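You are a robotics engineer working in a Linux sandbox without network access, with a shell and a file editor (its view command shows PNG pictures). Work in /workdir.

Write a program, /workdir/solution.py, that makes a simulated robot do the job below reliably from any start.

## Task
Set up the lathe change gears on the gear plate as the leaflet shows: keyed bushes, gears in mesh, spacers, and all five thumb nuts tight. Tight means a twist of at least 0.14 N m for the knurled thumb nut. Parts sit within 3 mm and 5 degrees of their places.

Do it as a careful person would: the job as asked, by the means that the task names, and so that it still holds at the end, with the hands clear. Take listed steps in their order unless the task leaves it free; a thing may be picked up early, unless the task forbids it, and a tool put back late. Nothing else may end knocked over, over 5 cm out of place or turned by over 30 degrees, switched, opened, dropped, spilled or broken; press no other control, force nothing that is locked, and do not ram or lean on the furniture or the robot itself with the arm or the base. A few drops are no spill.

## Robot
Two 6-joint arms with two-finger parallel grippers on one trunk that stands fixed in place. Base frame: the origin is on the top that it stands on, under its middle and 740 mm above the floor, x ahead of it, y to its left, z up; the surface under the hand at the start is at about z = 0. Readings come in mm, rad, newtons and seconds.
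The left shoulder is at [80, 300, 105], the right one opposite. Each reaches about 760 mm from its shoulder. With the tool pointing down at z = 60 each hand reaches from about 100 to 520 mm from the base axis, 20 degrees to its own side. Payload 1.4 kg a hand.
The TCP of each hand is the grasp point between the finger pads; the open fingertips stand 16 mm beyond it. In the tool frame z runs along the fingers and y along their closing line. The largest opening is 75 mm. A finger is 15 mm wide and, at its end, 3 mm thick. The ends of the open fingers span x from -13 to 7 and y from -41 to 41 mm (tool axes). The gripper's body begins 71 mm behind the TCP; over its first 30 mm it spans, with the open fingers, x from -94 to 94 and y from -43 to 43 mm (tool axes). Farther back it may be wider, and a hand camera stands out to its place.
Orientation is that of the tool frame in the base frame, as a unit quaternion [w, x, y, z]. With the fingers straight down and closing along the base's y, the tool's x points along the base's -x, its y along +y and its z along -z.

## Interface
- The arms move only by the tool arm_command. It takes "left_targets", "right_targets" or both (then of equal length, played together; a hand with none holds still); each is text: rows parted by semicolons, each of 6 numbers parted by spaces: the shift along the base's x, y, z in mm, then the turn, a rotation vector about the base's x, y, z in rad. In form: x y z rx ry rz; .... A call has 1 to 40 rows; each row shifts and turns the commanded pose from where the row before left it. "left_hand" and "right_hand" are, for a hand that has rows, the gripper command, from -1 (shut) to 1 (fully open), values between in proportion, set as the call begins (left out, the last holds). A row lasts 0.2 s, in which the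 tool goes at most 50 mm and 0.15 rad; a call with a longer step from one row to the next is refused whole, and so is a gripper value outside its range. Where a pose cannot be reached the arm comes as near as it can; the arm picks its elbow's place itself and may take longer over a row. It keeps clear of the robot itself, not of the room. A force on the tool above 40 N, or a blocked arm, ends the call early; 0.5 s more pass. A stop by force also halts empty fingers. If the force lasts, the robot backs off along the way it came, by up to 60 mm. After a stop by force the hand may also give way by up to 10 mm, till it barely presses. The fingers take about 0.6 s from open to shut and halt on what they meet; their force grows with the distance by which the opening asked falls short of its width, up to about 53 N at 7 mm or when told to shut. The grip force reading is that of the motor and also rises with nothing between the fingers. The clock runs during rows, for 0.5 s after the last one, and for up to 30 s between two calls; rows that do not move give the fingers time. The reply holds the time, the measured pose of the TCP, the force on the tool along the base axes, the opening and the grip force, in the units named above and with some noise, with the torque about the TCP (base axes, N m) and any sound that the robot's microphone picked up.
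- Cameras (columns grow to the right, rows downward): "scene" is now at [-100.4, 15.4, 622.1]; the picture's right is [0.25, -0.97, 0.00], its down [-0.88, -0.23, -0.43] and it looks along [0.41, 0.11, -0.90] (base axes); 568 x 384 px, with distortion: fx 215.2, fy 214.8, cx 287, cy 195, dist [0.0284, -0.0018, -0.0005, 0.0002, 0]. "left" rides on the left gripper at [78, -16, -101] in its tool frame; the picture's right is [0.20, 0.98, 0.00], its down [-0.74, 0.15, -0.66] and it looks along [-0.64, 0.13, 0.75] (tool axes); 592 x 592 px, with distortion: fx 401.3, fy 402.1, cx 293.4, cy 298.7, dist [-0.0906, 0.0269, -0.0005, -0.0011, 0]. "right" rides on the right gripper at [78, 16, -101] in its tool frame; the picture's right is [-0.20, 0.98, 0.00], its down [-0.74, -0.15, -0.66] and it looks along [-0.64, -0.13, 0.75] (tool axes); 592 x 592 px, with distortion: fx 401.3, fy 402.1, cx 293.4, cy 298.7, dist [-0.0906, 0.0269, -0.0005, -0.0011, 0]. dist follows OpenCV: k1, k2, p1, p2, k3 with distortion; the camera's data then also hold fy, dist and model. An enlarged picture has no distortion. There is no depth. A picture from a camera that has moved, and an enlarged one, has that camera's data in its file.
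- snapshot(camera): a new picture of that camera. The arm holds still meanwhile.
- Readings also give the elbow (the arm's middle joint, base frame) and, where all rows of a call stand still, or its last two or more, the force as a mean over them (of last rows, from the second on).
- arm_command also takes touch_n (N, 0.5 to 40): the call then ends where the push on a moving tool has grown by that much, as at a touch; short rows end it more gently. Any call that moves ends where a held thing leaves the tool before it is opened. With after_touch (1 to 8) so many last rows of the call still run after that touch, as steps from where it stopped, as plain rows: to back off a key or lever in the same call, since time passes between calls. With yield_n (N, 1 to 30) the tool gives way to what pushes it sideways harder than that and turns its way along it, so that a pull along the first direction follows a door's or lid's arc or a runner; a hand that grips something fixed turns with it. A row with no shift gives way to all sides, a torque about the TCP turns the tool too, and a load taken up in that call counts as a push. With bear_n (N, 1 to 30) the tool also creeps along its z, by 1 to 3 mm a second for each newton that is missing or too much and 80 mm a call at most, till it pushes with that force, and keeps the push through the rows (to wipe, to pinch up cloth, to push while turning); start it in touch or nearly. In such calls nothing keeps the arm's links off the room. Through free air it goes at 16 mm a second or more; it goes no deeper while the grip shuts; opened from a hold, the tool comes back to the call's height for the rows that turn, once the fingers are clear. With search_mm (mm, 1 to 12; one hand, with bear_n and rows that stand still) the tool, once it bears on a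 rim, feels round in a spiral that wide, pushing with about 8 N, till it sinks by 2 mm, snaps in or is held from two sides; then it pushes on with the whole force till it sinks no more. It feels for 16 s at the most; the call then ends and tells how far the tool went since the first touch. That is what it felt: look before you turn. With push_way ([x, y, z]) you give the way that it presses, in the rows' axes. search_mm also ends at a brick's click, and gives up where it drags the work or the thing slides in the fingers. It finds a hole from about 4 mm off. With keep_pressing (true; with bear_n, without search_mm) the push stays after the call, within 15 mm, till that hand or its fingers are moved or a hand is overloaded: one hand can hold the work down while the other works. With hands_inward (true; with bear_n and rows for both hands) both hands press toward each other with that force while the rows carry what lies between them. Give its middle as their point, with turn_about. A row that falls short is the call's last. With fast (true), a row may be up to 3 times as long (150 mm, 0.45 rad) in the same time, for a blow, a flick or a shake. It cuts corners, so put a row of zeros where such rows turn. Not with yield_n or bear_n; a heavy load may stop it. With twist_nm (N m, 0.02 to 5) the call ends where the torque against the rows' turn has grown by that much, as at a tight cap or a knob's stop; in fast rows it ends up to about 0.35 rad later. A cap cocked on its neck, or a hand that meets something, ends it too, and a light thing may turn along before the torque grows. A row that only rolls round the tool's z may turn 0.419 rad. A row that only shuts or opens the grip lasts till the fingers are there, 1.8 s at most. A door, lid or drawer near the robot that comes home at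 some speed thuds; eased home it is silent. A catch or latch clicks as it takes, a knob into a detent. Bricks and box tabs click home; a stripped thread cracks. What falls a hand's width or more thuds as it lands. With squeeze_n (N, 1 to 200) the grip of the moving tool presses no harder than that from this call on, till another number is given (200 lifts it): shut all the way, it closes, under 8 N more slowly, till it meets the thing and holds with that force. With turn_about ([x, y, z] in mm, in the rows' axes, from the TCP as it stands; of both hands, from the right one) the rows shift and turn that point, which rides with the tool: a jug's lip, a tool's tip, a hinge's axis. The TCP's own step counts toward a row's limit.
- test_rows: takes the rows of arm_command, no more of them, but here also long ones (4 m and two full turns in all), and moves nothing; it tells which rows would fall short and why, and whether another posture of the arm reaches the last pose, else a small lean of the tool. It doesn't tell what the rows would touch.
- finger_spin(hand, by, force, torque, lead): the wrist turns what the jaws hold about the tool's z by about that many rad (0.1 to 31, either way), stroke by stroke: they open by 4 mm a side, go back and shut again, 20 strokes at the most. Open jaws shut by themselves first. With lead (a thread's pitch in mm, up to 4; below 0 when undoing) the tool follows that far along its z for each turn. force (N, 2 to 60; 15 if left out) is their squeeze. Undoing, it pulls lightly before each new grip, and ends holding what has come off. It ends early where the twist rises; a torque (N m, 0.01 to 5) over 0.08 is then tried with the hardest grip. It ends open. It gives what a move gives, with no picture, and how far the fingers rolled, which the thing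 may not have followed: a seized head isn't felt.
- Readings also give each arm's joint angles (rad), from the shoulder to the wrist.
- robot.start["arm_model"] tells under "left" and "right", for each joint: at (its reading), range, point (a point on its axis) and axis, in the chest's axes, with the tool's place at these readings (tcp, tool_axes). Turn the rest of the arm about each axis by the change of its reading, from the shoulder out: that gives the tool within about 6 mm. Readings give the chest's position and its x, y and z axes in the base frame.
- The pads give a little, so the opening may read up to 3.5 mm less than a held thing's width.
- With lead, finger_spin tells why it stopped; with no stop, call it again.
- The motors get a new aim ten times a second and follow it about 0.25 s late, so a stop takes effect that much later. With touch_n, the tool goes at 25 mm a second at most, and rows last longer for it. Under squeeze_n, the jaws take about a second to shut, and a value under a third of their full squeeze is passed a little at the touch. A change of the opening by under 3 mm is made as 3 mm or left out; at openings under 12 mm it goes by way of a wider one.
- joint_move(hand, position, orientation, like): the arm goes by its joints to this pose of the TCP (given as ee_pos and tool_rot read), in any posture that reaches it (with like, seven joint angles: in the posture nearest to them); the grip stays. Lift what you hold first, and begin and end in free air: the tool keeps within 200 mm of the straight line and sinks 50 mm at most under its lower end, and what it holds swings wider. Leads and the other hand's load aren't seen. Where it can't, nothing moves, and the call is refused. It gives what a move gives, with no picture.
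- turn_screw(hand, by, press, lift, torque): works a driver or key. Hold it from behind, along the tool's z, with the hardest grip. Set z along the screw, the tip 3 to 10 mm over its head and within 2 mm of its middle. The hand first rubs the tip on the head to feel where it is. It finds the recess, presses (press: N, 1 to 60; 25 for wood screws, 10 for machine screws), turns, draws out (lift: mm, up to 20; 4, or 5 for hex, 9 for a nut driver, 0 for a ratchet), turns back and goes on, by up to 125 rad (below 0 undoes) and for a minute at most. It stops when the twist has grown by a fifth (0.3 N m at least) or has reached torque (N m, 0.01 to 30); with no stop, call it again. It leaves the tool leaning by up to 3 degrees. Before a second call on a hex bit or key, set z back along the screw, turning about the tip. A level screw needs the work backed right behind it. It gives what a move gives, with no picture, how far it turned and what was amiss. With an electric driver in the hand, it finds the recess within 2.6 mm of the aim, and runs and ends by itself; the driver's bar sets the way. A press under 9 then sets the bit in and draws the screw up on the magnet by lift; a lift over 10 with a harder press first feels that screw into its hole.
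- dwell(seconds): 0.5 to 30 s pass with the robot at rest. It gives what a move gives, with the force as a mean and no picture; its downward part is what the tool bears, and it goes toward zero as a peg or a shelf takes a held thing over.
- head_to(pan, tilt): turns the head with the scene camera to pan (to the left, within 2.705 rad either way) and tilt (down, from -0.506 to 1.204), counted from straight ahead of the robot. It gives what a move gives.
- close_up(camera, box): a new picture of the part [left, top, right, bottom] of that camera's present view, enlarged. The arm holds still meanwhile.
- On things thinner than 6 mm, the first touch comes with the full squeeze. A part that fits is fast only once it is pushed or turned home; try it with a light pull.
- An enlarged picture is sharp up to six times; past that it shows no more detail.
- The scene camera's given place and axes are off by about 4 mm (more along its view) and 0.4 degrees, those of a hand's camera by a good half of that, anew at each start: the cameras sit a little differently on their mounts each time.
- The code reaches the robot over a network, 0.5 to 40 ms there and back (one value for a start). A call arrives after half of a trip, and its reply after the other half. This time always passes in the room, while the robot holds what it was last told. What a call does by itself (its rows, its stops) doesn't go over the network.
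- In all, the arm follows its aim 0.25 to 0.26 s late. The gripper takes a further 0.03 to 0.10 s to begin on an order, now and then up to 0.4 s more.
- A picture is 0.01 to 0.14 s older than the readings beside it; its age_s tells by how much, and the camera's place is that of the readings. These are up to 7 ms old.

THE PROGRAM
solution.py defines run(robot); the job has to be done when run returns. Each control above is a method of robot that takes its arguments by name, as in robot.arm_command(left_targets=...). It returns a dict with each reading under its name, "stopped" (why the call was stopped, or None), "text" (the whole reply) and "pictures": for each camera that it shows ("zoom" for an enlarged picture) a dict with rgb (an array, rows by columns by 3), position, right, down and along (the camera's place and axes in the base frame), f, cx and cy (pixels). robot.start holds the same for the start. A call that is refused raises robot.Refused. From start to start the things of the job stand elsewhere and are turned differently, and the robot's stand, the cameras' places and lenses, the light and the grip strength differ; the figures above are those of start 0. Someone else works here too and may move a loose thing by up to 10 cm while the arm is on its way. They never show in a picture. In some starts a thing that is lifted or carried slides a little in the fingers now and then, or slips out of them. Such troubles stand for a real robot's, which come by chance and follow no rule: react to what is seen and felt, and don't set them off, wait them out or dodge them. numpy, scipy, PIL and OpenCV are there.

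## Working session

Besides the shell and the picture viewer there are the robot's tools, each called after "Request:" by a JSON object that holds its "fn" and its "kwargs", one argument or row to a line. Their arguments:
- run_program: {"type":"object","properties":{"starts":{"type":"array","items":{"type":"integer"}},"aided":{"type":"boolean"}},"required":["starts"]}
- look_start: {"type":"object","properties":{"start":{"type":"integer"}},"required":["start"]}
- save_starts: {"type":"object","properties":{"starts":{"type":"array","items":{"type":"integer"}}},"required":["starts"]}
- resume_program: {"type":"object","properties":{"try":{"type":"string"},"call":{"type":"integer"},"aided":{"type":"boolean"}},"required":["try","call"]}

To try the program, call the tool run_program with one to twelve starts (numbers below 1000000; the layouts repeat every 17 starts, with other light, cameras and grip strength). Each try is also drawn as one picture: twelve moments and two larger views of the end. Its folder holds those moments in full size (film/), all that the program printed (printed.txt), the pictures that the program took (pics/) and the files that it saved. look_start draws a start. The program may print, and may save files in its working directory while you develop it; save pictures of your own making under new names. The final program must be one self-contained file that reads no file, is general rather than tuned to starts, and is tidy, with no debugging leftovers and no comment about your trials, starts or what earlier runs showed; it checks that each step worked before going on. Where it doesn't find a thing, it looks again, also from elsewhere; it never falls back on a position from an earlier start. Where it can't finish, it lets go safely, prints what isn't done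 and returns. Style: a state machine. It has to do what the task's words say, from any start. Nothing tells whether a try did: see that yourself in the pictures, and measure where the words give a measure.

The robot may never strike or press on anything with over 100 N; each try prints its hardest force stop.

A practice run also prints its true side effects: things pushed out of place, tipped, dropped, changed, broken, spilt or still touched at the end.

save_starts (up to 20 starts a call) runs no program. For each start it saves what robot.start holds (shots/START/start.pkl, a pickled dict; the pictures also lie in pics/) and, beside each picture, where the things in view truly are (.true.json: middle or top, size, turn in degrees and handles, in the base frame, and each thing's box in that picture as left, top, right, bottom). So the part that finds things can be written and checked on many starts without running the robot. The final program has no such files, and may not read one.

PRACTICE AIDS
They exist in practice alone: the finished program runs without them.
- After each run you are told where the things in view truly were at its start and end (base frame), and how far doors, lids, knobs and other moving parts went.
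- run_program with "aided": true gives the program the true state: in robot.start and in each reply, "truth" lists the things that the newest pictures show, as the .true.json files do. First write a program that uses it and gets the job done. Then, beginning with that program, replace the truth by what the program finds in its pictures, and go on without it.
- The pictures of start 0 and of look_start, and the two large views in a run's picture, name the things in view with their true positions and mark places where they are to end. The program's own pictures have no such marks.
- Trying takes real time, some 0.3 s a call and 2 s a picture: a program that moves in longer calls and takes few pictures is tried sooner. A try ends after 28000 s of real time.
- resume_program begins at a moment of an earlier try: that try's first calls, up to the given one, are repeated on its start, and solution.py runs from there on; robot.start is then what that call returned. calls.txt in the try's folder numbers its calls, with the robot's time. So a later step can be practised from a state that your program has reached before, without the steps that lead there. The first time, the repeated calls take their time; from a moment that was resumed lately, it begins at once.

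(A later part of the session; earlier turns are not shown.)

```bash
cd /workdir && cat src/a_geom.py src/b_shape.py src/c_vision.py
```

```text
"""Sets up the lathe change gears on the gear plate, as the leaflet shows.

Lengths are in mm and angles in rad. A pose is a 4 x 4 matrix.
"""
import itertools
from collections import Counter
from dataclasses import dataclass, field

import cv2
import numpy as np
from scipy import ndimage
from scipy.sparse.csgraph import dijkstra
from scipy.spatial.distance import cdist
from scipy.spatial.transform import Rotation

# ---------------------------------------------------------------- geometry

DEG = np.pi / 180
UP = np.array([0.0, 0.0, 1.0])
FINGERS_DOWN = np.diag([-1.0, 1.0, -1.0])
norm = np.linalg.norm


def turn(vector):
    return cv2.Rodrigues(np.asarray(vector, float))[0]


def turn_z(angle):
    c, s = np.cos(angle), np.sin(angle)
    return np.array([[c, -s, 0], [s, c, 0], [0, 0, 1]])


def turn_vector(matrix):
    return Rotation.from_matrix(matrix[:3, :3]).as_rotvec()


def pose(rotation=None, place=(0, 0, 0)):
    result = np.eye(4)
    if rotation is not None:
        result[:3, :3] = rotation[:3, :3]
    result[:3, 3] = place
    return result


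def upright(x, y, z=0.0, yaw=0.0):
    return pose(turn_z(yaw), (x, y, z))


def inverse(frame):
    return np.linalg.inv(frame)


def apply(frame, points):
    return np.asarray(points, float) @ frame[:3, :3].T + frame[:3, 3]


def nudge(step):
    """The pose of a small step: a shift, then a rotation vector."""
    return pose(turn(step[3:]), step[:3])


def step_of(frame):
    return np.r_[frame[:3, 3], turn_vector(frame)]


def offset(goal, start):
    """The shift and the turn, in the outer axes, that lead from start to goal."""
    return np.r_[goal[:3, 3] - start[:3, 3], turn_vector(goal[:3, :3] @ start[:3, :3].T)]


def shifted(frame, step):
    """The frame after a shift and, if given, a turn in the outer axes."""
    rotation = turn(step[3:]) @ frame[:3, :3] if len(step) > 3 else frame
    return pose(rotation, frame[:3, 3] + step[:3])


def raised(frame, height):
    return poses(frame[..., :3, :3], frame[..., :3, 3] + height * UP)


def yaw_of(frame):
    return np.arctan2(frame[..., 1, 0] - frame[..., 0, 1], frame[..., 0, 0] + frame[..., 1, 1])


def lean_of(frame):
    return np.arccos(np.clip(frame[2, 2], -1, 1))


def wrap(angle, period=2 * np.pi):
    return (angle + period / 2) % period - period / 2


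def unit(vectors):
    return vectors / np.maximum(norm(vectors, axis=-1, keepdims=True), 1e-12)


def ring(radius, count, first=0.0, last=2 * np.pi):
    angles = np.linspace(first, last, count, endpoint=last - first < 6.28)
    return radius * np.c_[np.cos(angles), np.sin(angles)]


def at_height(points, z):
    return np.c_[points, np.full(len(points), float(z))]


def grid(*axes):
    """All combinations of the values along the axes, one a row."""
    return np.stack(np.meshgrid(*axes, indexing="ij"), -1).reshape(-1, len(axes)).astype(float)


def nearest_rotation(matrix):
    u, _, v = np.linalg.svd(matrix)
    return u @ v


def poses(rotations, places):
    result = np.zeros(rotations.shape[:-2] + (4, 4))
    result[..., :3, :3], result[..., :3, 3], result[..., 3, 3] = rotations, places, 1
    return result


def hand_poses(places, headings, tilts, point=(0, 0, 0)):
    """Tool poses with a level closing line, whose `point` lies at the places.

    The camera looks along the heading; a positive tilt swings the fingers from down toward it.
    """
    headings, tilts = np.broadcast_arrays(headings, tilts)
    rotations = Rotation.from_euler("ZY", np.stack([headings, np.pi - tilts], -1)).as_matrix()
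    return poses(rotations, places - rotations @ point if np.ndim(point) == 1 else
                 places - np.einsum("nij,nj->ni", rotations, point))


def heading_of(vectors):
    return np.arctan2(vectors[..., 1], vectors[..., 0])


def hand_heading(tools):
    return heading_of(tools[..., :2, 1]) - np.pi / 2


def carried(frames, balls):
    """Balls (x, y, z, radius) that ride on each of several frames."""
    centres = balls[:, :3] @ np.swapaxes(frames[..., :3, :3], -1, -2) + frames[..., None, :3, 3]
    return np.concatenate([centres, np.broadcast_to(balls[:, 3:], centres[..., :1].shape)], -1)
def note(*a): pass  #X
def deg(x): return np.r_[x[:3], x[3:] / DEG]  #D
from a_geom import *
# ---------------------------------------------------------------- shapes


class Shape:
    """The edges of a thing, with a map of its heights that tells what it hides.

    An edge point has a place, a direction and a vector across each of the two faces that meet there.
    """

    def __init__(self, half_size, cell):
        self.samples, self.marks, self.cones = [], [], []
        self.half_size, self.cell = np.array(half_size, float), cell
        columns, rows = np.ceil(2 * self.half_size / cell).astype(int) + 1
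        self.heights = np.full((rows, columns), -1.0, np.float32)
        self.top = 0.0

    def add(self, points, ways, one_side, other_side, mark=False):
        """Adds edge points. Marked ones tell which way round the thing is."""
        self.samples.append(np.stack(np.broadcast_arrays(points, ways, one_side, other_side), 1))
        self.marks.append(np.full(len(points), mark))

    def sweep(self, points, normals, profile, mark=False):
        """Adds the inner corners of a profile of (outward, z) that runs along an outline."""
        layers = [at_height(points + out * normals, z) for out, z in profile]
        ways = at_height(normals[:, ::-1] * (-1, 1), 0)
        for before, here, after in zip(layers, layers[1:], layers[2:]):
            self.add(here, ways, before - here, after - here, mark)

    def straight(self, start, end, profile, count, mark=False):
        """Sweeps a profile along a line whose outward side is its right."""
        way = np.subtract(end, start, dtype=float)
        shares = (np.arange(count)[:, None] + 1.0) / (count + 1)
        self.sweep(start + shares * way, np.tile(unit(way[::-1] * (1, -1)), (count, 1)), profile, mark)

    def round(self, profile, count, centre=(0, 0), first=0.0, last=2 * np.pi):
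        """Sweeps a profile of (radius, z) round a centre."""
        self.sweep(np.tile(centre, (count, 1)), ring(1.0, count, first, last), profile)

    def post(self, before, corner, after, low, high, count, mark=False):
        """Adds the upright edge at a corner of an outline."""
        points = np.c_[np.tile(corner, (count, 1)), np.linspace(low, high, count + 2)[1:-1]]
        self.add(points, UP, np.r_[np.subtract(before, corner), 0],
                 np.r_[np.subtract(after, corner), 0], mark)

    def wire(self, corners, spacing):
        """Adds a line through corners that shows from every side."""
        for start, end in zip(corners, corners[1:]):
            points = np.linspace(start, end, int(4 + norm(end - start) / spacing))[1:-1]
            self.add(points, unit(end - start), UP + 0.3, UP + 0.3)

    def cone(self, low, high, count, centre=(0, 0)):
        """Adds the outline of a round face from (radius, z) low to (radius, z) high."""
        for radius, z in np.linspace(low, high, count + 2)[1:-1]:
            self.cones.append((*centre, z, radius, (high[0] - low[0]) / (high[1] - low[1])))

    def fill(self, outline, z):
        cells = np.round((np.asarray(outline) + self.half_size) / self.cell * 16)
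        cv2.fillPoly(self.heights, [cells.astype(np.int32)], float(z), shift=4)
        self.top = max(self.top, z)

    def finish(self):
        self.heights = cv2.erode(self.heights, np.ones((3, 3)))
        self.samples = np.concatenate(self.samples)
        self.cones = np.reshape(self.cones, (-1, 5))
        self.marks = np.concatenate(self.marks + [np.zeros(2 * len(self.cones), bool)])
        return self

    def edges(self, eye):
        """All edge points, their directions and how far the next edge seems to be from each."""
        points, ways, one_side, other_side = self.samples.transpose(1, 0, 2)
        across = unit(np.cross(points - eye, ways))
        one, other = (one_side * across).sum(1), (other_side * across).sum(1)
        found = [(points, ways, np.where(one * other > 0, np.inf, np.minimum(abs(one), abs(other))))]
        centres, radii, slopes = self.cones[:, :3], self.cones[:, 3], self.cones[:, 4]
        away = eye - centres
        spread = (radii + slopes * away[:, 2]) / np.maximum(norm(away[:, :2], axis=1), 1e-6)
        for side in (-1, 1):
            angles = np.arctan2(away[:, 1], away[:, 0]) + side * np.arccos(np.clip(spread, -1, 1))
            rays = np.c_[np.cos(angles), np.sin(angles), 0 * angles]
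            found.append((centres + rays * radii[:, None], unit(rays * slopes[:, None] + UP),
                          np.where(abs(spread) < 0.5, np.inf, 0)))
        return [np.concatenate(column) for column in zip(*found)]

    def hides(self, points, eye):
        """Which of the points this thing hides from the eye (all in its own frame)."""
        rays = unit(eye - points)
        rays[abs(rays) < 1e-9] = 1e-9
        low = (np.r_[-self.half_size, 0] - points) / rays
        high = (np.r_[self.half_size, self.top] - points) / rays
        enter = np.maximum(np.minimum(low, high).max(1), 0.3)
        leave = np.maximum(low, high).min(1)
        hidden = leave > enter
        shares = np.linspace(0, 1, 28) ** 1.6
        along = enter[hidden, None] + shares * (leave - enter)[hidden, None]
        probes = points[hidden, None] + along[..., None] * rays[hidden, None]
        cells = np.round((probes[..., :2] + self.half_size) / self.cell).astype(int)
        hidden[hidden] = (self.heights[cells[..., 1], cells[..., 0]] > probes[..., 2] + 0.1).any(1)
        return hidden
from b_shape import *
# ---------------------------------------------------------------- fitting shapes to pictures


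class View:
    """A picture with its lens. `pose` is the camera's pose as the robot reads it."""

    def __init__(self, picture):
        self.rgb = np.ascontiguousarray(picture["rgb"], np.uint8)
        self.size = np.array(self.rgb.shape[1::-1])
        self.focal = np.array([picture["f"], picture.get("fy", picture["f"])])
        self.centre = np.array([picture["cx"], picture["cy"]]) - 0.5
        self.dist = np.array(picture.get("dist", np.zeros(5)), float)
        axes = np.c_[picture["right"], picture["down"], picture["along"]]
        self.pose = pose(nearest_rotation(axes), picture["position"])
        self.tone = cv2.GaussianBlur(np.log(self.rgb + np.float32(25)) * 100, (0, 0), 0.8)
        self.clear = np.ones(self.rgb.shape[:2], np.uint8)
        self.maps = {}

    def project(self, points):
        """Pixels of points that are given in the camera's frame."""
        flat = np.clip(points[..., :2] / np.maximum(points[..., 2:], 1.0), -3, 3)
        x, y = flat[..., 0], flat[..., 1]
        k1, k2, p1, p2, k3 = self.dist
        r2 = np.minimum(x * x + y * y, 4.0)
        gain = 1 + r2 * (k1 + r2 * (k2 + r2 * k3))
        bent = np.stack([x * gain + 2 * p1 * x * y + p2 * (r2 + 2 * x * x),
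                         y * gain + 2 * p2 * x * y + p1 * (r2 + 2 * y * y)], -1)
        return bent * self.focal + self.centre

    def box_round(self, point, radius):
        """The part of the picture that holds a ball round a point (camera frame), for enlarging."""
        half = np.clip(radius * self.focal[0] * norm(point) / point[2] ** 2 / self.size.min(), 1 / 12, 0.5)
        middle = np.clip(self.project(point), half * self.size, (1 - half) * self.size)
        return [int(value) for value in np.r_[middle - half * self.size, middle + half * self.size]]

    def cover(self, points, margin=1):
        """Marks as hidden what lies behind the body that these points (camera frame) span."""
        if points[:, 2].max() > 1:
            hull = cv2.convexHull(np.round(self.project(points)).astype(np.int32))
            cv2.fillConvexPoly(self.clear, hull, 0)
            cv2.polylines(self.clear, [hull], True, 0, margin)

    def shows(self, pixels, border=4):
        inside = ((pixels >= border) & (pixels < self.size - 1 - border)).all(-1)
        cells = np.clip(np.round(pixels), 0, self.size - 1).astype(int)
        return inside & (self.clear[cells[..., 1], cells[..., 0]] > 0)

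    def sample(self, pixels, image=None):
        flat = np.asarray(pixels, np.float32).reshape(-1, 2)
        padded = np.resize(flat, (len(flat) // 1000 + 1, 1000, 2))
        values = cv2.remap(self.tone if image is None else image, padded, None,
                           cv2.INTER_LINEAR, borderMode=cv2.BORDER_REPLICATE)
        values = values.reshape(padded.size // 2, -1)
        return values[:len(flat)].reshape(*np.shape(pixels)[:-1], values.shape[1])

    def trace(self, points, ways):
        """Pixels of edge points (camera frame) and the edges' normals there."""
        pixels = self.project(points)
        along = unit(self.project(points + 0.05 * ways) - pixels)
        return pixels, along[..., ::-1] * (-1, 1)

    def contrast(self, pixels, normals, width=1.2):
        """How surely, from 0 to 1, an edge with this normal passes through each pixel."""
        along = normals[..., ::-1] * (-1, 1)
        across, beside = (norm(self.sample(pixels + width * way) - self.sample(pixels - width * way),
                               axis=-1) for way in (normals, along))
        return np.maximum(across - beside, 0) / (across + beside + 12)

    def edge_maps(self, shrink):
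        """For eight directions of the normal: how well each pixel of a smaller copy suits it."""
        if shrink not in self.maps:
            small = cv2.resize(self.tone, None, fx=1 / shrink, fy=1 / shrink, interpolation=cv2.INTER_AREA)
            slope = (cv2.Sobel(small, -1, 1, 0) + 1j * cv2.Sobel(small, -1, 0, 1)) / 4
            doubled = (slope ** 2).sum(-1)
            doubled /= abs(doubled) + 8.0 ** 2
            doubled *= cv2.resize(self.clear, small.shape[1::-1], interpolation=cv2.INTER_NEAREST)
            self.maps[shrink] = [(doubled * np.exp(-0.25j * np.pi * k)).real.astype(np.float32)
                                 for k in range(8)]
        return self.maps[shrink]

    def match(self, pixels, normals, shrink, reach):
        """How well the edges suit the picture at each shift of up to `reach` shrunk pixels."""
        maps = self.edge_maps(shrink)
        rows, columns = maps[0].shape
        kinds = np.round(np.arctan2(normals[:, 1], normals[:, 0]) * 8 / np.pi).astype(int) % 8
        corners = np.round((pixels + 0.5) / shrink - 0.5).astype(int) - reach
        side = 2 * reach + 1
        scores = np.zeros((side, side), np.float32)
        for (x, y), kind in zip(corners, kinds):
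            left, top, right, bottom = max(x, 0), max(y, 0), min(x + side, columns), min(y + side, rows)
            if right > left and bottom > top:
                scores[top - y:bottom - y, left - x:right - x] += maps[kind][top:bottom, left:right]
        return scores / max(len(pixels), 1)

    def steps_near(self, pixels, normals, reach, count=4):
        """The strongest steps in tone along each normal: their distances and their weights."""
        spacing = max(1.0, reach / 14)
        offsets = np.arange(-np.ceil(reach / spacing) - 2, np.ceil(reach / spacing) + 3) * spacing
        lines = pixels[:, None] + offsets[:, None] * normals[:, None]
        along = (normals[:, ::-1] * (-1, 1))[:, None]
        tones = np.mean([self.sample(lines + k * along) for k in (-1.5, 0, 1.5)], 0)
        slopes = norm(tones[:, 2:] - tones[:, :-2], axis=-1)
        before, here, after = slopes[:, :-2], slopes[:, 1:-1], slopes[:, 2:]
        peaks = np.where((here > before) & (here >= after), here, 0)
        fine = 0.5 * (before - after) / np.minimum(before - 2 * here + after, -1e-6)
        best = np.argsort(-peaks, axis=1)[:, :count]
        peaks = np.maximum(np.take_along_axis(peaks, best, 1) - 3, 0)
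        places = offsets[2:-2][best] + spacing * np.clip(np.take_along_axis(fine, best, 1), -1, 1)
        return places, peaks / (peaks + 10) * np.sqrt(peaks / (peaks[:, :1] + 1e-6))


@dataclass
class Fit:
    pose: np.ndarray          # the thing in the camera's frame
    weight: np.ndarray        # what the pictures tell of a small step of it (inverse covariance)
    share: float              # the share of its visible edges that were found
    count: int                # how many edge points were in view
    likeness: float = 0.0     # how well the directions of its edges agree with the picture
    key: float = 0.0          # how clearly its key or keyway shows

    @property
    def merit(self):
        return self.share + self.likeness


def visible_edges(group, frame, blockers=(), room=0.5, marked=False):
    """The edges of a group of (shape, pose) that the camera sees with some room round them."""
    eye = inverse(frame)[:3, 3]
    found = []
    for shape, place in group:
        points, ways, rooms = shape.edges(apply(inverse(place), eye))
        found.append((apply(place, points), ways @ place[:3, :3].T, rooms, shape.marks))
    points, ways, rooms, marks = (np.concatenate(column) for column in zip(*found))
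    seen = (rooms > room) & (norm(np.cross(ways, unit(points - eye)), axis=1) > 0.2)
    if marked:
        seen &= marks
    for shape, place in itertools.chain(group, blockers):
        back = inverse(place)
        seen[seen] = ~shape.hides(apply(back, points[seen]), apply(back, eye))
    return points[seen], ways[seen], marks[seen]


def fit_pose(views, group, start, spread, reaches, blockers=(), prior=None):
    """Moves a group of shapes from `start` (camera frame) until its edges lie on those in the views.

    `spread` says how far it may be from `prior` along and about its own axes; `reaches` are the
    distances within which edges are sought, pass by pass.
    """
    frame, prior = start, start if prior is None else prior
    stiffness = np.diag(np.asarray(spread, float) ** -2.0)
    weight, found, count = np.zeros((6, 6)), 0.0, 0
    for reach in reaches:
        points, ways, _ = visible_edges(group, frame, blockers, 1.2 * reach)
        seen = apply(frame, points)
        sets = []
        for view in views:
            pixels, normals = view.trace(seen, ways @ frame[:3, :3].T)
            ok = view.shows(pixels) & (seen[:, 2] > 20)
            if ok.sum() > 3:
                scale = view.focal[0] / np.median(seen[ok, 2])
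                span = max(reach * scale, 2.5)
                steps = view.steps_near(pixels[ok], normals[ok], span)
                sets.append((view, points[ok], pixels[ok], normals[ok], *steps, span, scale))
        for narrowing in (0.6, 0.45, 0.35, 0.28):
            weight, pull, found, count = np.zeros((6, 6)), np.zeros(6), 0.0, 0
            for view, own, pixels, normals, places, strengths, span, scale in sets:
                seen = apply(frame, own)
                now = view.project(seen)
                misses = places - ((now - pixels) * normals).sum(1)[:, None]
                odds = strengths * np.exp(-0.5 * (misses / (narrowing * span)) ** 2)
                total = odds.sum(1) + 1e-9
                miss = (odds * misses).sum(1) / total
                trust = total / (total + 0.25) / (0.6 ** 2 + (0.08 * scale) ** 2)
                slope = np.stack([((view.project(seen + 0.01 * axis) - now) * normals).sum(1) / 0.01
                                  for axis in frame[:3, :3].T], 1)
                rows = np.c_[slope, np.cross(own, slope)]
                weight += rows.T @ (rows * trust[:, None])
                pull += rows.T @ (trust * miss)
                close = abs(misses) < max(0.9, 0.22 * scale)
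                found += (close & (strengths > 0.15)).any(1).sum()
                count += len(own)
            drift = step_of(inverse(prior) @ frame)
            frame = frame @ nudge(np.linalg.solve(weight + stiffness, 1.3 * pull - stiffness @ drift))
    return Fit(frame, weight, found / max(count, 1), count)


def seek(view, group, frame, reach, grain=0.6, blockers=()):
    """Slides a group's picture by up to `reach` mm to where it suits best: (score, frame)."""
    points, ways, marks = visible_edges(group, frame, blockers, grain)
    seen = apply(frame, points[~marks])
    pixels, normals = view.trace(seen, ways[~marks] @ frame[:3, :3].T)
    near = (abs(pixels - view.size / 2) < view.size).all(1)
    if near.sum() < 10:
        return 0.0, frame
    middle = np.median(seen[near], 0)
    scale = view.focal[0] / middle[2]
    shrink = max(1, round(grain * scale))
    cells = int(np.ceil(reach * scale / shrink))
    scores = cv2.GaussianBlur(view.match(pixels[near], normals[near], shrink, cells), (0, 0), 0.7)
    shift = (np.array(np.unravel_index(scores.argmax(), scores.shape))[::-1] - cells) * shrink
    swing = np.cross(unit(middle), unit(middle + np.r_[shift / scale, 0]))
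    return float(scores.max()), pose(turn(swing)) @ frame


def mark_scores(view, shape, frame, yaws, blockers=()):
    """How well the key or keyway suits the picture with the part turned by each yaw."""
    scores = []
    for yaw in yaws:
        points, ways, marks = visible_edges([(shape, pose(turn_z(yaw)))], frame, blockers, marked=True)
        pixels, normals = view.trace(apply(frame, points), ways @ frame[:3, :3].T)
        ok = view.shows(pixels)
        width = max(1.2, 0.25 * view.focal[0] / frame[2, 3])
        scores.append((view.contrast(pixels[ok], normals[ok], width) - 0.12).sum() / np.sqrt(ok.sum() + 8))
    return np.array(scores)


def take_in(values, doubt, miss, fit, vague=(0.6,) * 3 + (0.15 * DEG,) * 3):
    """Better values, and their covariance, after a sighting: they should bring the step `miss(values)` to nought."""
    noise = np.linalg.inv(fit.weight + 1e-6 * np.eye(6)) * 9 + np.diag(np.square(vague))
    better = values
    for _ in range(2):
        now = miss(better)
        slope = np.transpose([(miss(better + step) - now) / 1e-4 for step in 1e-4 * np.eye(len(values))])
        gain = doubt @ slope.T @ np.linalg.inv(slope @ doubt @ slope.T + noise)
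        better = values - gain @ (now - slope @ (better - values))
    return better, doubt - gain @ slope @ doubt
```

```bash
cd /workdir && cat src/d_parts.py src/e_find.py src/f_bench.py
```

```text
from c_vision import *
# ---------------------------------------------------------------- the kit

PLATE_HALF = np.array([149.5, 61.7])
PLATE_TOP = 22.0
SHOULDER = 49.2
STUD_TOP = 60.6
STUDS = np.array([(-90.5, 0.95), (-47.91, 20.8), (-3.5, 0.09), (47.2, 18.57), (89.79, -1.28)])
FLANGE = 4.0
BUSH_HEIGHT = 27.0
GEAR_HEIGHT = 11.0
NUT_HEIGHT = 15.0
LEAFLET_SIZE = np.array([420.0, 297.0])
LEAFLET_LEAN = 30 * DEG
LEAFLET_DEPTH = 190.0
SQUARE = np.array([(-1, -1), (1, -1), (1, 1), (-1, 1), (-1, -1)])


def plate_shape():
    shape = Shape((153, 66), 0.25)
    foot = SQUARE * PLATE_HALF + (0, 1.93)
    corners = SQUARE * (117.38, 47.46)
    side = [(0, 7.1), (10.69, 7.1), (10.69, PLATE_TOP - 2.2), (8.64, PLATE_TOP), (0, PLATE_TOP)]
    quarters = [((k + 2) * np.pi / 2, (k + 3) * np.pi / 2) for k in range(4)]
    shape.fill(foot, 4.7)
    for k in range(4):
        shape.straight(foot[k], foot[k + 1], [(-9, 0.9), (0, 0.9), (0, 4.7), (-2, 4.7)], (50, 22)[k % 2])
        shape.straight(corners[k], corners[k + 1], side, (44, 20)[k % 2])
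        shape.round(side, 6, corners[k], *quarters[k])
        bolt = SQUARE[k] * (139.05, 50.12) + (0, 1.93)
        shape.round([(12, 6.4), (6.37, 6.4), (5, 6.4)], 14, bolt)
        shape.fill(ring(4.6, 12) + bolt, 11)
    for radius, z in side[2:4]:
        shape.fill(np.vstack([ring(radius, 8, *quarters[k]) + corners[k] for k in range(4)]), z)
    for stud in STUDS:
        shape.round([(0, PLATE_TOP), (4.84, PLATE_TOP), (4.84, SHOULDER - 0.6), (3, STUD_TOP), (0, STUD_TOP)],
                    16, stud)
        shape.cone((4.84, PLATE_TOP), (4.84, SHOULDER), 8, stud)
        shape.fill(ring(4.84, 24) + stud, SHOULDER - 0.6)
        shape.fill(ring(3.9, 24) + stud, STUD_TOP - 1)
    return shape.finish()


def on_leaflet(points):
    """Places on the leaflet's face, counted from the middle of its lower edge, in the leaflet's frame."""
    return np.asarray(points, float) @ [(1, 0, 0), (0, np.sin(LEAFLET_LEAN), np.cos(LEAFLET_LEAN))] + 3 * UP


LEAFLET_FACE = (SQUARE[:4] + (0, 1)) * LEAFLET_SIZE / 2
LEAFLET_PRINT = np.array([[(19, 9), (185, 9), (185, 78), (19, 78)],
                          [(-187.5, 38), (-29.5, 9.5), (-13.5, 54.5), (-169, 83.5)],
                          [(-197, 220), (-113, 205), (-105.5, 228), (-186.5, 244.5)],
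                          [(-196, 275), (92, 275), (92, 294), (-196, 294)]])


def leaflet_shape():
    shape = Shape((1, 1), 1)
    for outline in (LEAFLET_FACE, *LEAFLET_PRINT[:3]):
        shape.wire(on_leaflet(outline[[0, 1, 2, 3, 0]]), 8)
    return shape.finish()


def add_keyed_bore(shape, radius, wall):
    half, depth = 2.32, radius + 2.54
    gap = np.arcsin(half / radius)
    mouth = radius * np.cos(gap)
    shape.round([(wall, 0), (radius, 0), (radius, GEAR_HEIGHT), (wall, GEAR_HEIGHT)], 40,
                first=gap + 0.08, last=2 * np.pi - gap - 0.08)
    keyway = [(mouth, -half), (depth, -half), (depth, half), (mouth, half)]
    for start, end, count in zip(keyway, keyway[1:], (4, 6, 4)):
        shape.straight(start, end, [(0, 0), (0, GEAR_HEIGHT), (3, GEAR_HEIGHT)], count, mark=True)
    shape.fill(ring(radius, 48), -1)
    shape.fill(keyway, -1)


def spacer_shape():
    shape = Shape((15, 15), 0.1)
    shape.round([(8, 0), (13.92, 0), (13.92, GEAR_HEIGHT), (8, GEAR_HEIGHT)], 60)
    shape.cone((13.92, 0), (13.92, GEAR_HEIGHT), 5)
    shape.fill(ring(13.92, 64), GEAR_HEIGHT)
    add_keyed_bore(shape, 8.07, 13.92)
    return shape.finish()


def gear_shape(teeth):
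    """A gear of module 2, whose pitch radius equals its count of teeth. A tooth faces the keyway."""
    shape = Shape((teeth + 3, teeth + 3), 0.1)
    flank = np.array([(-2.52, 1.62), (-1, 1.6), (0, 1.34), (1, 0.98), (2, 0.47)]) + (teeth, 0)
    tooth = np.vstack([flank * (1, -1), flank[::-1]])
    outline = np.vstack([tooth @ turn_z(2 * np.pi * k / teeth)[:2, :2].T for k in range(teeth)])
    side = [(-2, 0.45), (0, 0.45), (0, 10.42), (-2, 10.42)]
    for k, (corner, after) in enumerate(zip(outline, np.roll(outline, -1, 0))):
        shape.straight(corner, after, side if 1 < k % 10 < 7 else side[1:], 1)
        if k % 10 in (4, 5):
            shape.post(outline[k - 1], corner, after, 0, GEAR_HEIGHT, 2)
    shape.fill(outline, 10.42)
    shape.fill(ring(teeth - 3.5, 64), GEAR_HEIGHT)
    add_keyed_bore(shape, 8.07, teeth - 3)
    return shape.finish()


def bush_shape():
    shape, top = Shape((14, 14), 0.1), BUSH_HEIGHT
    shape.round([(5, 0), (13, 0), (13, FLANGE - 0.8), (12.72, FLANGE), (7.84, FLANGE)], 60)
    shape.round([(13, FLANGE), (7.84, FLANGE), (7.84, top - 1.07), (6.97, top), (5.85, top),
                 (5.14, top - 0.81), (5.14, 0)], 40)
    shape.cone((7.84, FLANGE), (7.84, top - 1), 12)
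    key = [(7.6, -1.89), (10.3, -1.89), (10.3, 1.89), (7.6, 1.89)]
    shape.straight(key[1], key[2], [(3, FLANGE), (0, FLANGE), (0, top - 4.3), (-2.5, top - 3), (-2.5, top)],
                   6, mark=True)
    for k in (1, 2):
        shape.post(*key[k - 1:k + 2], FLANGE, top - 4.3, 6, mark=True)
        ramp = np.linspace((*key[k], top - 4.3), (7.7, key[k][1], top - 3), 6)[1:-1]
        shape.add(ramp, unit(ramp[1] - ramp[0]), -5 * UP, np.array([0, -2 * key[k][1], 0]), mark=True)
    for outline, z in [(ring(13, 64), FLANGE - 0.8), (ring(12.72, 64), FLANGE), (key, top - 4.3),
                       (ring(7.84, 48), top - 1.07), (ring(6.97, 48), top), (ring(5.85, 48), top - 0.81),
                       (ring(5.14, 48), -1)]:
        shape.fill(outline, z)
    return shape.finish()


def nut_shape():
    shape, top = Shape((13, 13), 0.1), NUT_HEIGHT
    outline = ring(1, 64) * np.tile([12, 11.3], 32)[:, None]
    for corner, after in zip(outline, np.roll(outline, -1, 0)):
        shape.straight(corner, after, [(-3, 1.7), (0, 1.7), (0, top - 0.7), (-6, top)], 1)
    shape.round([(11, top), (4.88, top), (4.16, top - 0.88), (4.16, 0)], 32)
    shape.cone((11.95, 1), (11.95, top), 6)
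    for edge, z in [(outline, top - 0.7), (ring(10.8, 48), top), (ring(4.88, 48), top - 0.88),
                    (ring(4.16, 48), -1)]:
        shape.fill(edge, z)
    return shape.finish()


@dataclass(eq=False)
class Kind:
    name: str
    shape: Shape
    radius: float
    height: float
    width: float              # between the fingers
    tips: float               # the fingertips' height over its underside when it is held
    teeth: int = 0            # teeth or ribs round it
    keyed: bool = True


PLATE = plate_shape()
LEAFLET = leaflet_shape()
BUSH = Kind("keyed bush", bush_shape(), 13, BUSH_HEIGHT, 15.7, 9)
SPACER = Kind("spacer", spacer_shape(), 14, GEAR_HEIGHT, 27.8, 2.5)
NUT = Kind("thumb nut", nut_shape(), 12, NUT_HEIGHT, 24, 3.5, teeth=32, keyed=False)
GEARS = {n: Kind(f"gear {n}", gear_shape(n), n + 2, GEAR_HEIGHT, 2 * n + 4, 2.5, teeth=n)
         for n in (20, 22, 24, 25, 26, 27, 28)}
KINDS = [BUSH, SPACER, NUT, *GEARS.values()]
from d_parts import *
# ---------------------------------------------------------------- finding things

ON_TABLE = [20, 20, 0.1, 1e-4, 1e-4, 0.2]


def straddles(outline, spacing, width):
    """Pairs of points just inside and just outside an outline."""
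    pairs = []
    for start, end in zip(outline, np.roll(outline, -1, 0)):
        out = width * unit((end - start)[::-1] * (1, -1))
        points = np.linspace(start, end, int(3.5 + norm(end - start) / spacing))[1:-1]
        pairs += [(point - out, point + out) for point in points]
    return np.array(pairs)


def likely_places(view, pairs, places, yaws, count=4):
    """The poses on the table at which the first point of each pair is darker than the second."""
    grey, back = view.tone.mean(-1), inverse(view.pose)
    centres = apply(back, at_height(places, 0)).astype(np.float32)[:, None, None]
    scores = np.zeros((len(yaws), len(places)))
    for row, yaw in zip(scores, yaws):
        tones = view.sample(view.project(centres + pairs @ (back[:3, :3] @ turn_z(yaw)).T), grey)
        row[:] = np.clip((tones[..., 1, 0] - tones[..., 0, 0]) / 25, -1, 1).mean(1)
    found = []
    for _ in range(count):
        yaw, place = np.unravel_index(scores.argmax(), scores.shape)
        found.append(upright(*places[place], 0, yaws[yaw]))
        scores[:, norm(places - places[place], axis=1) < 40] = -1
    return found


def fit_on_table(view, shape, guesses):
    fits = [fit_pose([view], [(shape, np.eye(4))], inverse(view.pose) @ guess, ON_TABLE, [12, 9, 7, 5, 3, 2, 1.5])
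            for guess in guesses]
    return max(fits, key=lambda fit: (fit.share - 0.3) * fit.count)


def find_plate(view):
    pairs = np.insert(straddles(SQUARE[:4] * PLATE_HALF, 40, 11), 2, 8, axis=2)
    places = grid(np.arange(-100, 700, 12), np.arange(-700, 700, 12))
    guesses = likely_places(view, pairs, places[norm(places, axis=1) < 700], np.arange(0, 180, 6) * DEG)
    return fit_on_table(view, PLATE, [guess @ upright(0, 0, 0, yaw) for guess in guesses for yaw in (0, np.pi)])


def find_leaflet(view, plate):
    pairs = on_leaflet(np.vstack([straddles(outline, 60, 9) for outline in LEAFLET_PRINT]))
    places = apply(plate, grid(np.arange(-400, 400, 10), np.arange(60, 500, 10), [0]))[:, :2]
    yaws = yaw_of(plate) + np.arange(-45, 46, 5) * DEG
    return fit_on_table(view, LEAFLET, likely_places(view, pairs, places, yaws))


def refit_plate(views, guess, reach, blockers=()):
    """Fits the plate to within `reach` mm of its guessed pose (camera frame); the first view holds all of it."""
    group = [(PLATE, np.eye(4))]
    sight = unit(guess[:3, 3])
    twists = np.arange(-(reach // 10), reach // 10 + 1) * 1.5 * DEG
    _, frame = max((seek(views[0], group, pose(turn(sight * twist)) @ guess, reach, 1.5, blockers)
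                    for twist in twists), key=lambda found: found[0])
    return fit_pose(views, group, frame, [reach] * 3 + [reach / 300] * 3,
                    [6, 4] * (reach > 10) + [3, 2, 1.5, 1, 0.7, 0.5], blockers)


def round_things(view, camera, low, high):
    """Where an enlarged picture shows rings as the parts have them, within a rectangle of the table.

    Each row holds a score and the point where the line of sight meets the height of a gear's face.
    """
    rays = at_height(((SQUARE[:4] + 1) / 2 * view.size - view.centre) / view.focal, 1) @ camera[:3, :3].T
    corners = camera[:2, 3] + rays[:, :2] * (camera[2, 3] - GEAR_HEIGHT) / np.maximum(-rays[:, 2:], 0.01)
    low, high = np.maximum(low, corners.min(0)), np.minimum(high, corners.max(0))
    if (high - low).min() < 20:
        return np.zeros((0, 4))
    lens = np.array([[view.focal[0], 0, view.centre[0]], [0, view.focal[1], view.centre[1]], [0, 0, 1]])
    warp = lens @ (inverse(camera) @ upright(*low, GEAR_HEIGHT))[:3, [0, 1, 3]]
    size, flags = tuple(int(value) for value in high - low), cv2.WARP_INVERSE_MAP | cv2.INTER_LINEAR
    tone = cv2.warpPerspective(view.tone, warp, size, flags=flags, borderMode=cv2.BORDER_REPLICATE)
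    doubled = ((cv2.Sobel(tone, -1, 1, 0) + 1j * cv2.Sobel(tone, -1, 0, 1)) ** 2).sum(-1)
    doubled *= cv2.warpPerspective(view.clear, warp, size, flags=flags) / (abs(doubled) + 24.0 ** 2)

    def circle(radius):
        half = int(radius + 2)
        y, x = np.mgrid[-half:half + 1, -half:half + 1]
        kernel = np.maximum(1 - abs(np.hypot(x, y) - radius), 0) * np.exp(2j * np.arctan2(y, x))
        return sum(cv2.filter2D(np.float32(piece(doubled)), -1, piece(kernel) / abs(kernel).sum())
                   for piece in (np.real, np.imag))

    others = np.max([circle(5.4), circle(13.9)] + [0.25 - circle(teeth) for teeth in (20, 22, 24.5, 27.5)], 0)
    scores = np.maximum(circle(8.05) + others, circle(11.8) + circle(4.4)) / 2
    rows, columns = np.nonzero((scores == ndimage.maximum_filter(scores, 21)) & (scores > 0.47))
    return np.c_[scores[rows, columns], at_height(low + np.c_[columns, rows], GEAR_HEIGHT)]


def locate(view, kind, guess, reach, lean=0.02, blockers=(), trust=0.0, rise=9.0):
    """Fits a part near its guessed pose (camera frame); the blockers' poses are counted from that one.

    `reach`, `rise` and `lean` say how far off the guess may be, `trust` how sure that of its key is.
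    """
    group = [(kind.shape, np.eye(4))]
    reaches = np.array([0.7, 0.5, 0.3]) * max(1.0, 2.5 * guess[2, 3] / view.focal[0])

    def blocking(frame):
        return [(shape, pose(turn_z(-yaw_of(inverse(guess) @ frame))) @ place) for shape, place in blockers]

    def steps(limit, spacing):
        return spacing * np.arange(-round(limit / spacing), round(limit / spacing) + 1)

    def best_starts(phases, pitches):
        found = []
        for phase, pitch, farther in grid(phases, pitches, steps(min(reach, rise), 0.025 * guess[2, 3])):
            start = shifted(guess @ pose(turn_z(phase)), np.r_[farther * unit(guess[:3, 3]), pitch, 0, 0])
            found.append((*seek(view, group, start, reach, 0.3, blocking(start)), phase))
        return sorted(found, key=lambda entry: -entry[0])[:4]

    def refined(start, spin):
        fit = fit_pose([view], group, start, [9, 9, rise, lean, lean, spin], reaches, blocking(start),
                       prior=pose(guess @ pose(turn_z(yaw_of(inverse(guess) @ start))), start[:3, 3]))
        fit.likeness = seek(view, group, fit.pose, 0.1, 0.3, blocking(start))[0]
        return fit

    phase = best_starts(np.arange(-3, 3) * np.pi / 3 / kind.teeth, [0])[0][2] if kind.teeth else 0
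    fit = max((refined(start, 0.1 if kind.teeth else 1e-4) for _, start, _ in best_starts([phase], steps(1.5 * lean, 0.04))),
              key=lambda fit: fit.merit)
    if kind.keyed:
        yaws = wrap(np.linspace(0, 2 * np.pi, kind.teeth or 120, endpoint=False))
        scores = mark_scores(view, kind.shape, fit.pose, yaws, blocking(fit.pose))
        best = np.argmax(scores - trust * np.minimum(abs(yaws) / 0.25, 1))
        fit = refined(fit.pose @ pose(turn_z(yaws[best])), 0.1)
        fit.key = scores[best]
    return fit


def onto_height(camera, point, z):
    """Where the line of sight through a point meets a height."""
    eye = camera[:3, 3]
    return eye + (point - eye) * (z - eye[2]) / (point[2] - eye[2])


def identify(view, camera, point):
    """The kind of part that best suits the line of sight through a point near the table, and its fit."""
    rough = []
    for kind in KINDS:
        guess = inverse(camera) @ upright(*onto_height(camera, point, kind.height)[:2])
        phases = np.arange(4) * np.pi / 2 / kind.teeth if kind in GEARS.values() else [0]
        tries = [seek(view, [(kind.shape, np.eye(4))], guess @ pose(turn_z(phase)), 5) for phase in phases]
        rough.append((*max(tries, key=lambda found: found[0]), kind))
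    rough.sort(key=lambda found: -found[0])
    likely = rough[:1] + [found for found in rough[1:5] if found[0] > 0.22]
    return max(((kind, locate(view, kind, frame, 1.5, 0.01, rise=1.5)) for _, frame, kind in likely),
               key=lambda found: found[1].merit)
from e_find import *
# ---------------------------------------------------------------- what stands on the bench

MAST = np.array([(0, 0, 15, 48)] + [(-0.25 * z, 0, z, 36) for z in range(60, 640, 30)], float)
ARM_FOOT_HALF = np.array([37.0, 106.0])
ARM_BASE_RADIUS, ARM_BASE_HEIGHT = 68.0, 150.0


@dataclass(eq=False)
class Part:
    kind: Kind
    pose: np.ndarray          # in the base frame while it is loose, in the plate's frame on a stud
    merit: float = np.inf     # how well it suited the picture, so long as it was seen only from afar
    tried: list = field(default_factory=list)      # grasps that came to nothing


def outside(*gaps):
    """The distance from a convex body, given those from its pairs of faces."""
    gaps = np.stack(np.broadcast_arrays(*gaps))
    return norm(np.maximum(gaps, 0), axis=0) + np.minimum(gaps.max(0), 0)


class Bench:
    """Knows where things are, and how much room they leave."""

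    def __init__(self):
        self.plate = self.leaflet = None
        self.arms, self.loose = [], []
        self.stacks = [[] for _ in STUDS]
        self.table = [(0.0, 0.0)]             # points that are known to lie on the table

    def on_table(self, points, margin):
        corners = [apply(self.plate, at_height(SQUARE * PLATE_HALF, 0))[:, :2],
                   apply(self.leaflet, on_leaflet(LEAFLET_FACE[:2]))[:, :2]]
        hull = cv2.convexHull(np.float32(np.vstack([self.table, *corners, *(arm.linkage.base for arm in self.arms)])))
        return np.array([cv2.pointPolygonTest(hull, tuple(point[:2]), True) for point in points]) > margin

    def posts(self, skip=None):
        """Upright cylinders (x, y, radius, height) round the studs and the parts."""
        posts = [(*apply(self.plate, (*stud, 0))[:2], 5, STUD_TOP) for stud in STUDS]
        placed = [(part, self.plate @ part.pose) for stack in self.stacks for part in stack]
        for part, place in placed + [(part, part.pose) for part in self.loose]:
            if part is not skip:
                posts.append((*place[:2, 3], part.kind.radius, place[2, 3] + part.kind.height))
        return np.array(posts)

    def from_plate(self, points):
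        x, y, z = np.moveaxis(abs(apply(inverse(self.plate), points)), -1, 0)
        return np.minimum(outside(x - PLATE_HALF[0], y - PLATE_HALF[1] - 2, z - 11),
                          outside(x - 128, y - 58, z - PLATE_TOP))

    def from_leaflet(self, points):
        x, y, z = np.moveaxis(apply(inverse(self.leaflet), points), -1, 0)
        sine, cosine = np.sin(LEAFLET_LEAN), np.cos(LEAFLET_LEAN)
        beside = abs(x) - LEAFLET_SIZE[0] / 2
        card = outside(beside, abs(z * sine - y * cosine), y * sine + z * cosine - LEAFLET_SIZE[1], -y)
        return np.minimum(card - 12, outside(beside, -y, y - LEAFLET_DEPTH, z) - 4)

    def from_robot(self, points, others=()):
        """The distance from the mast, the arms' bases and other sets of balls."""
        balls = np.vstack([MAST, *others])
        gaps = [(cdist(points.reshape(-1, 3), balls[:, :3]) - balls[:, 3]).min(1).reshape(points.shape[:-1])]
        for arm in self.arms:
            x, y, z = np.moveaxis(abs(points - (*arm.linkage.base, 0)), -1, 0)
            gaps += [outside(np.hypot(x, y) - ARM_BASE_RADIUS, z - ARM_BASE_HEIGHT),
                     outside(x - ARM_FOOT_HALF[0], y - ARM_FOOT_HALF[1], z - 5)]
        return np.min(gaps, 0)

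    def room(self, balls, skip=None, others=()):
        """For each set of balls, its distance from the nearest thing that stands on the table."""
        points, posts = balls[..., :3], self.posts(skip)
        gaps = np.min([self.from_plate(points), self.from_leaflet(points), self.from_robot(points, others)], 0)
        low = points[..., 2] - balls[..., 3] < posts[:, 3].max() + 40
        beside = cdist(points[low, :2], posts[:, :2]) - posts[:, 2]
        gaps[low] = np.minimum(gaps[low], outside(beside, points[low, 2:] - posts[:, 3]).min(1))
        return (gaps - balls[..., 3]).min(-1)

    def blockers(self, plate, skip=None):
        """The parts on the studs as (shape, pose), given the plate's pose."""
        return [(part.kind.shape, plate @ part.pose) for stack in self.stacks for part in stack if part is not skip]
```

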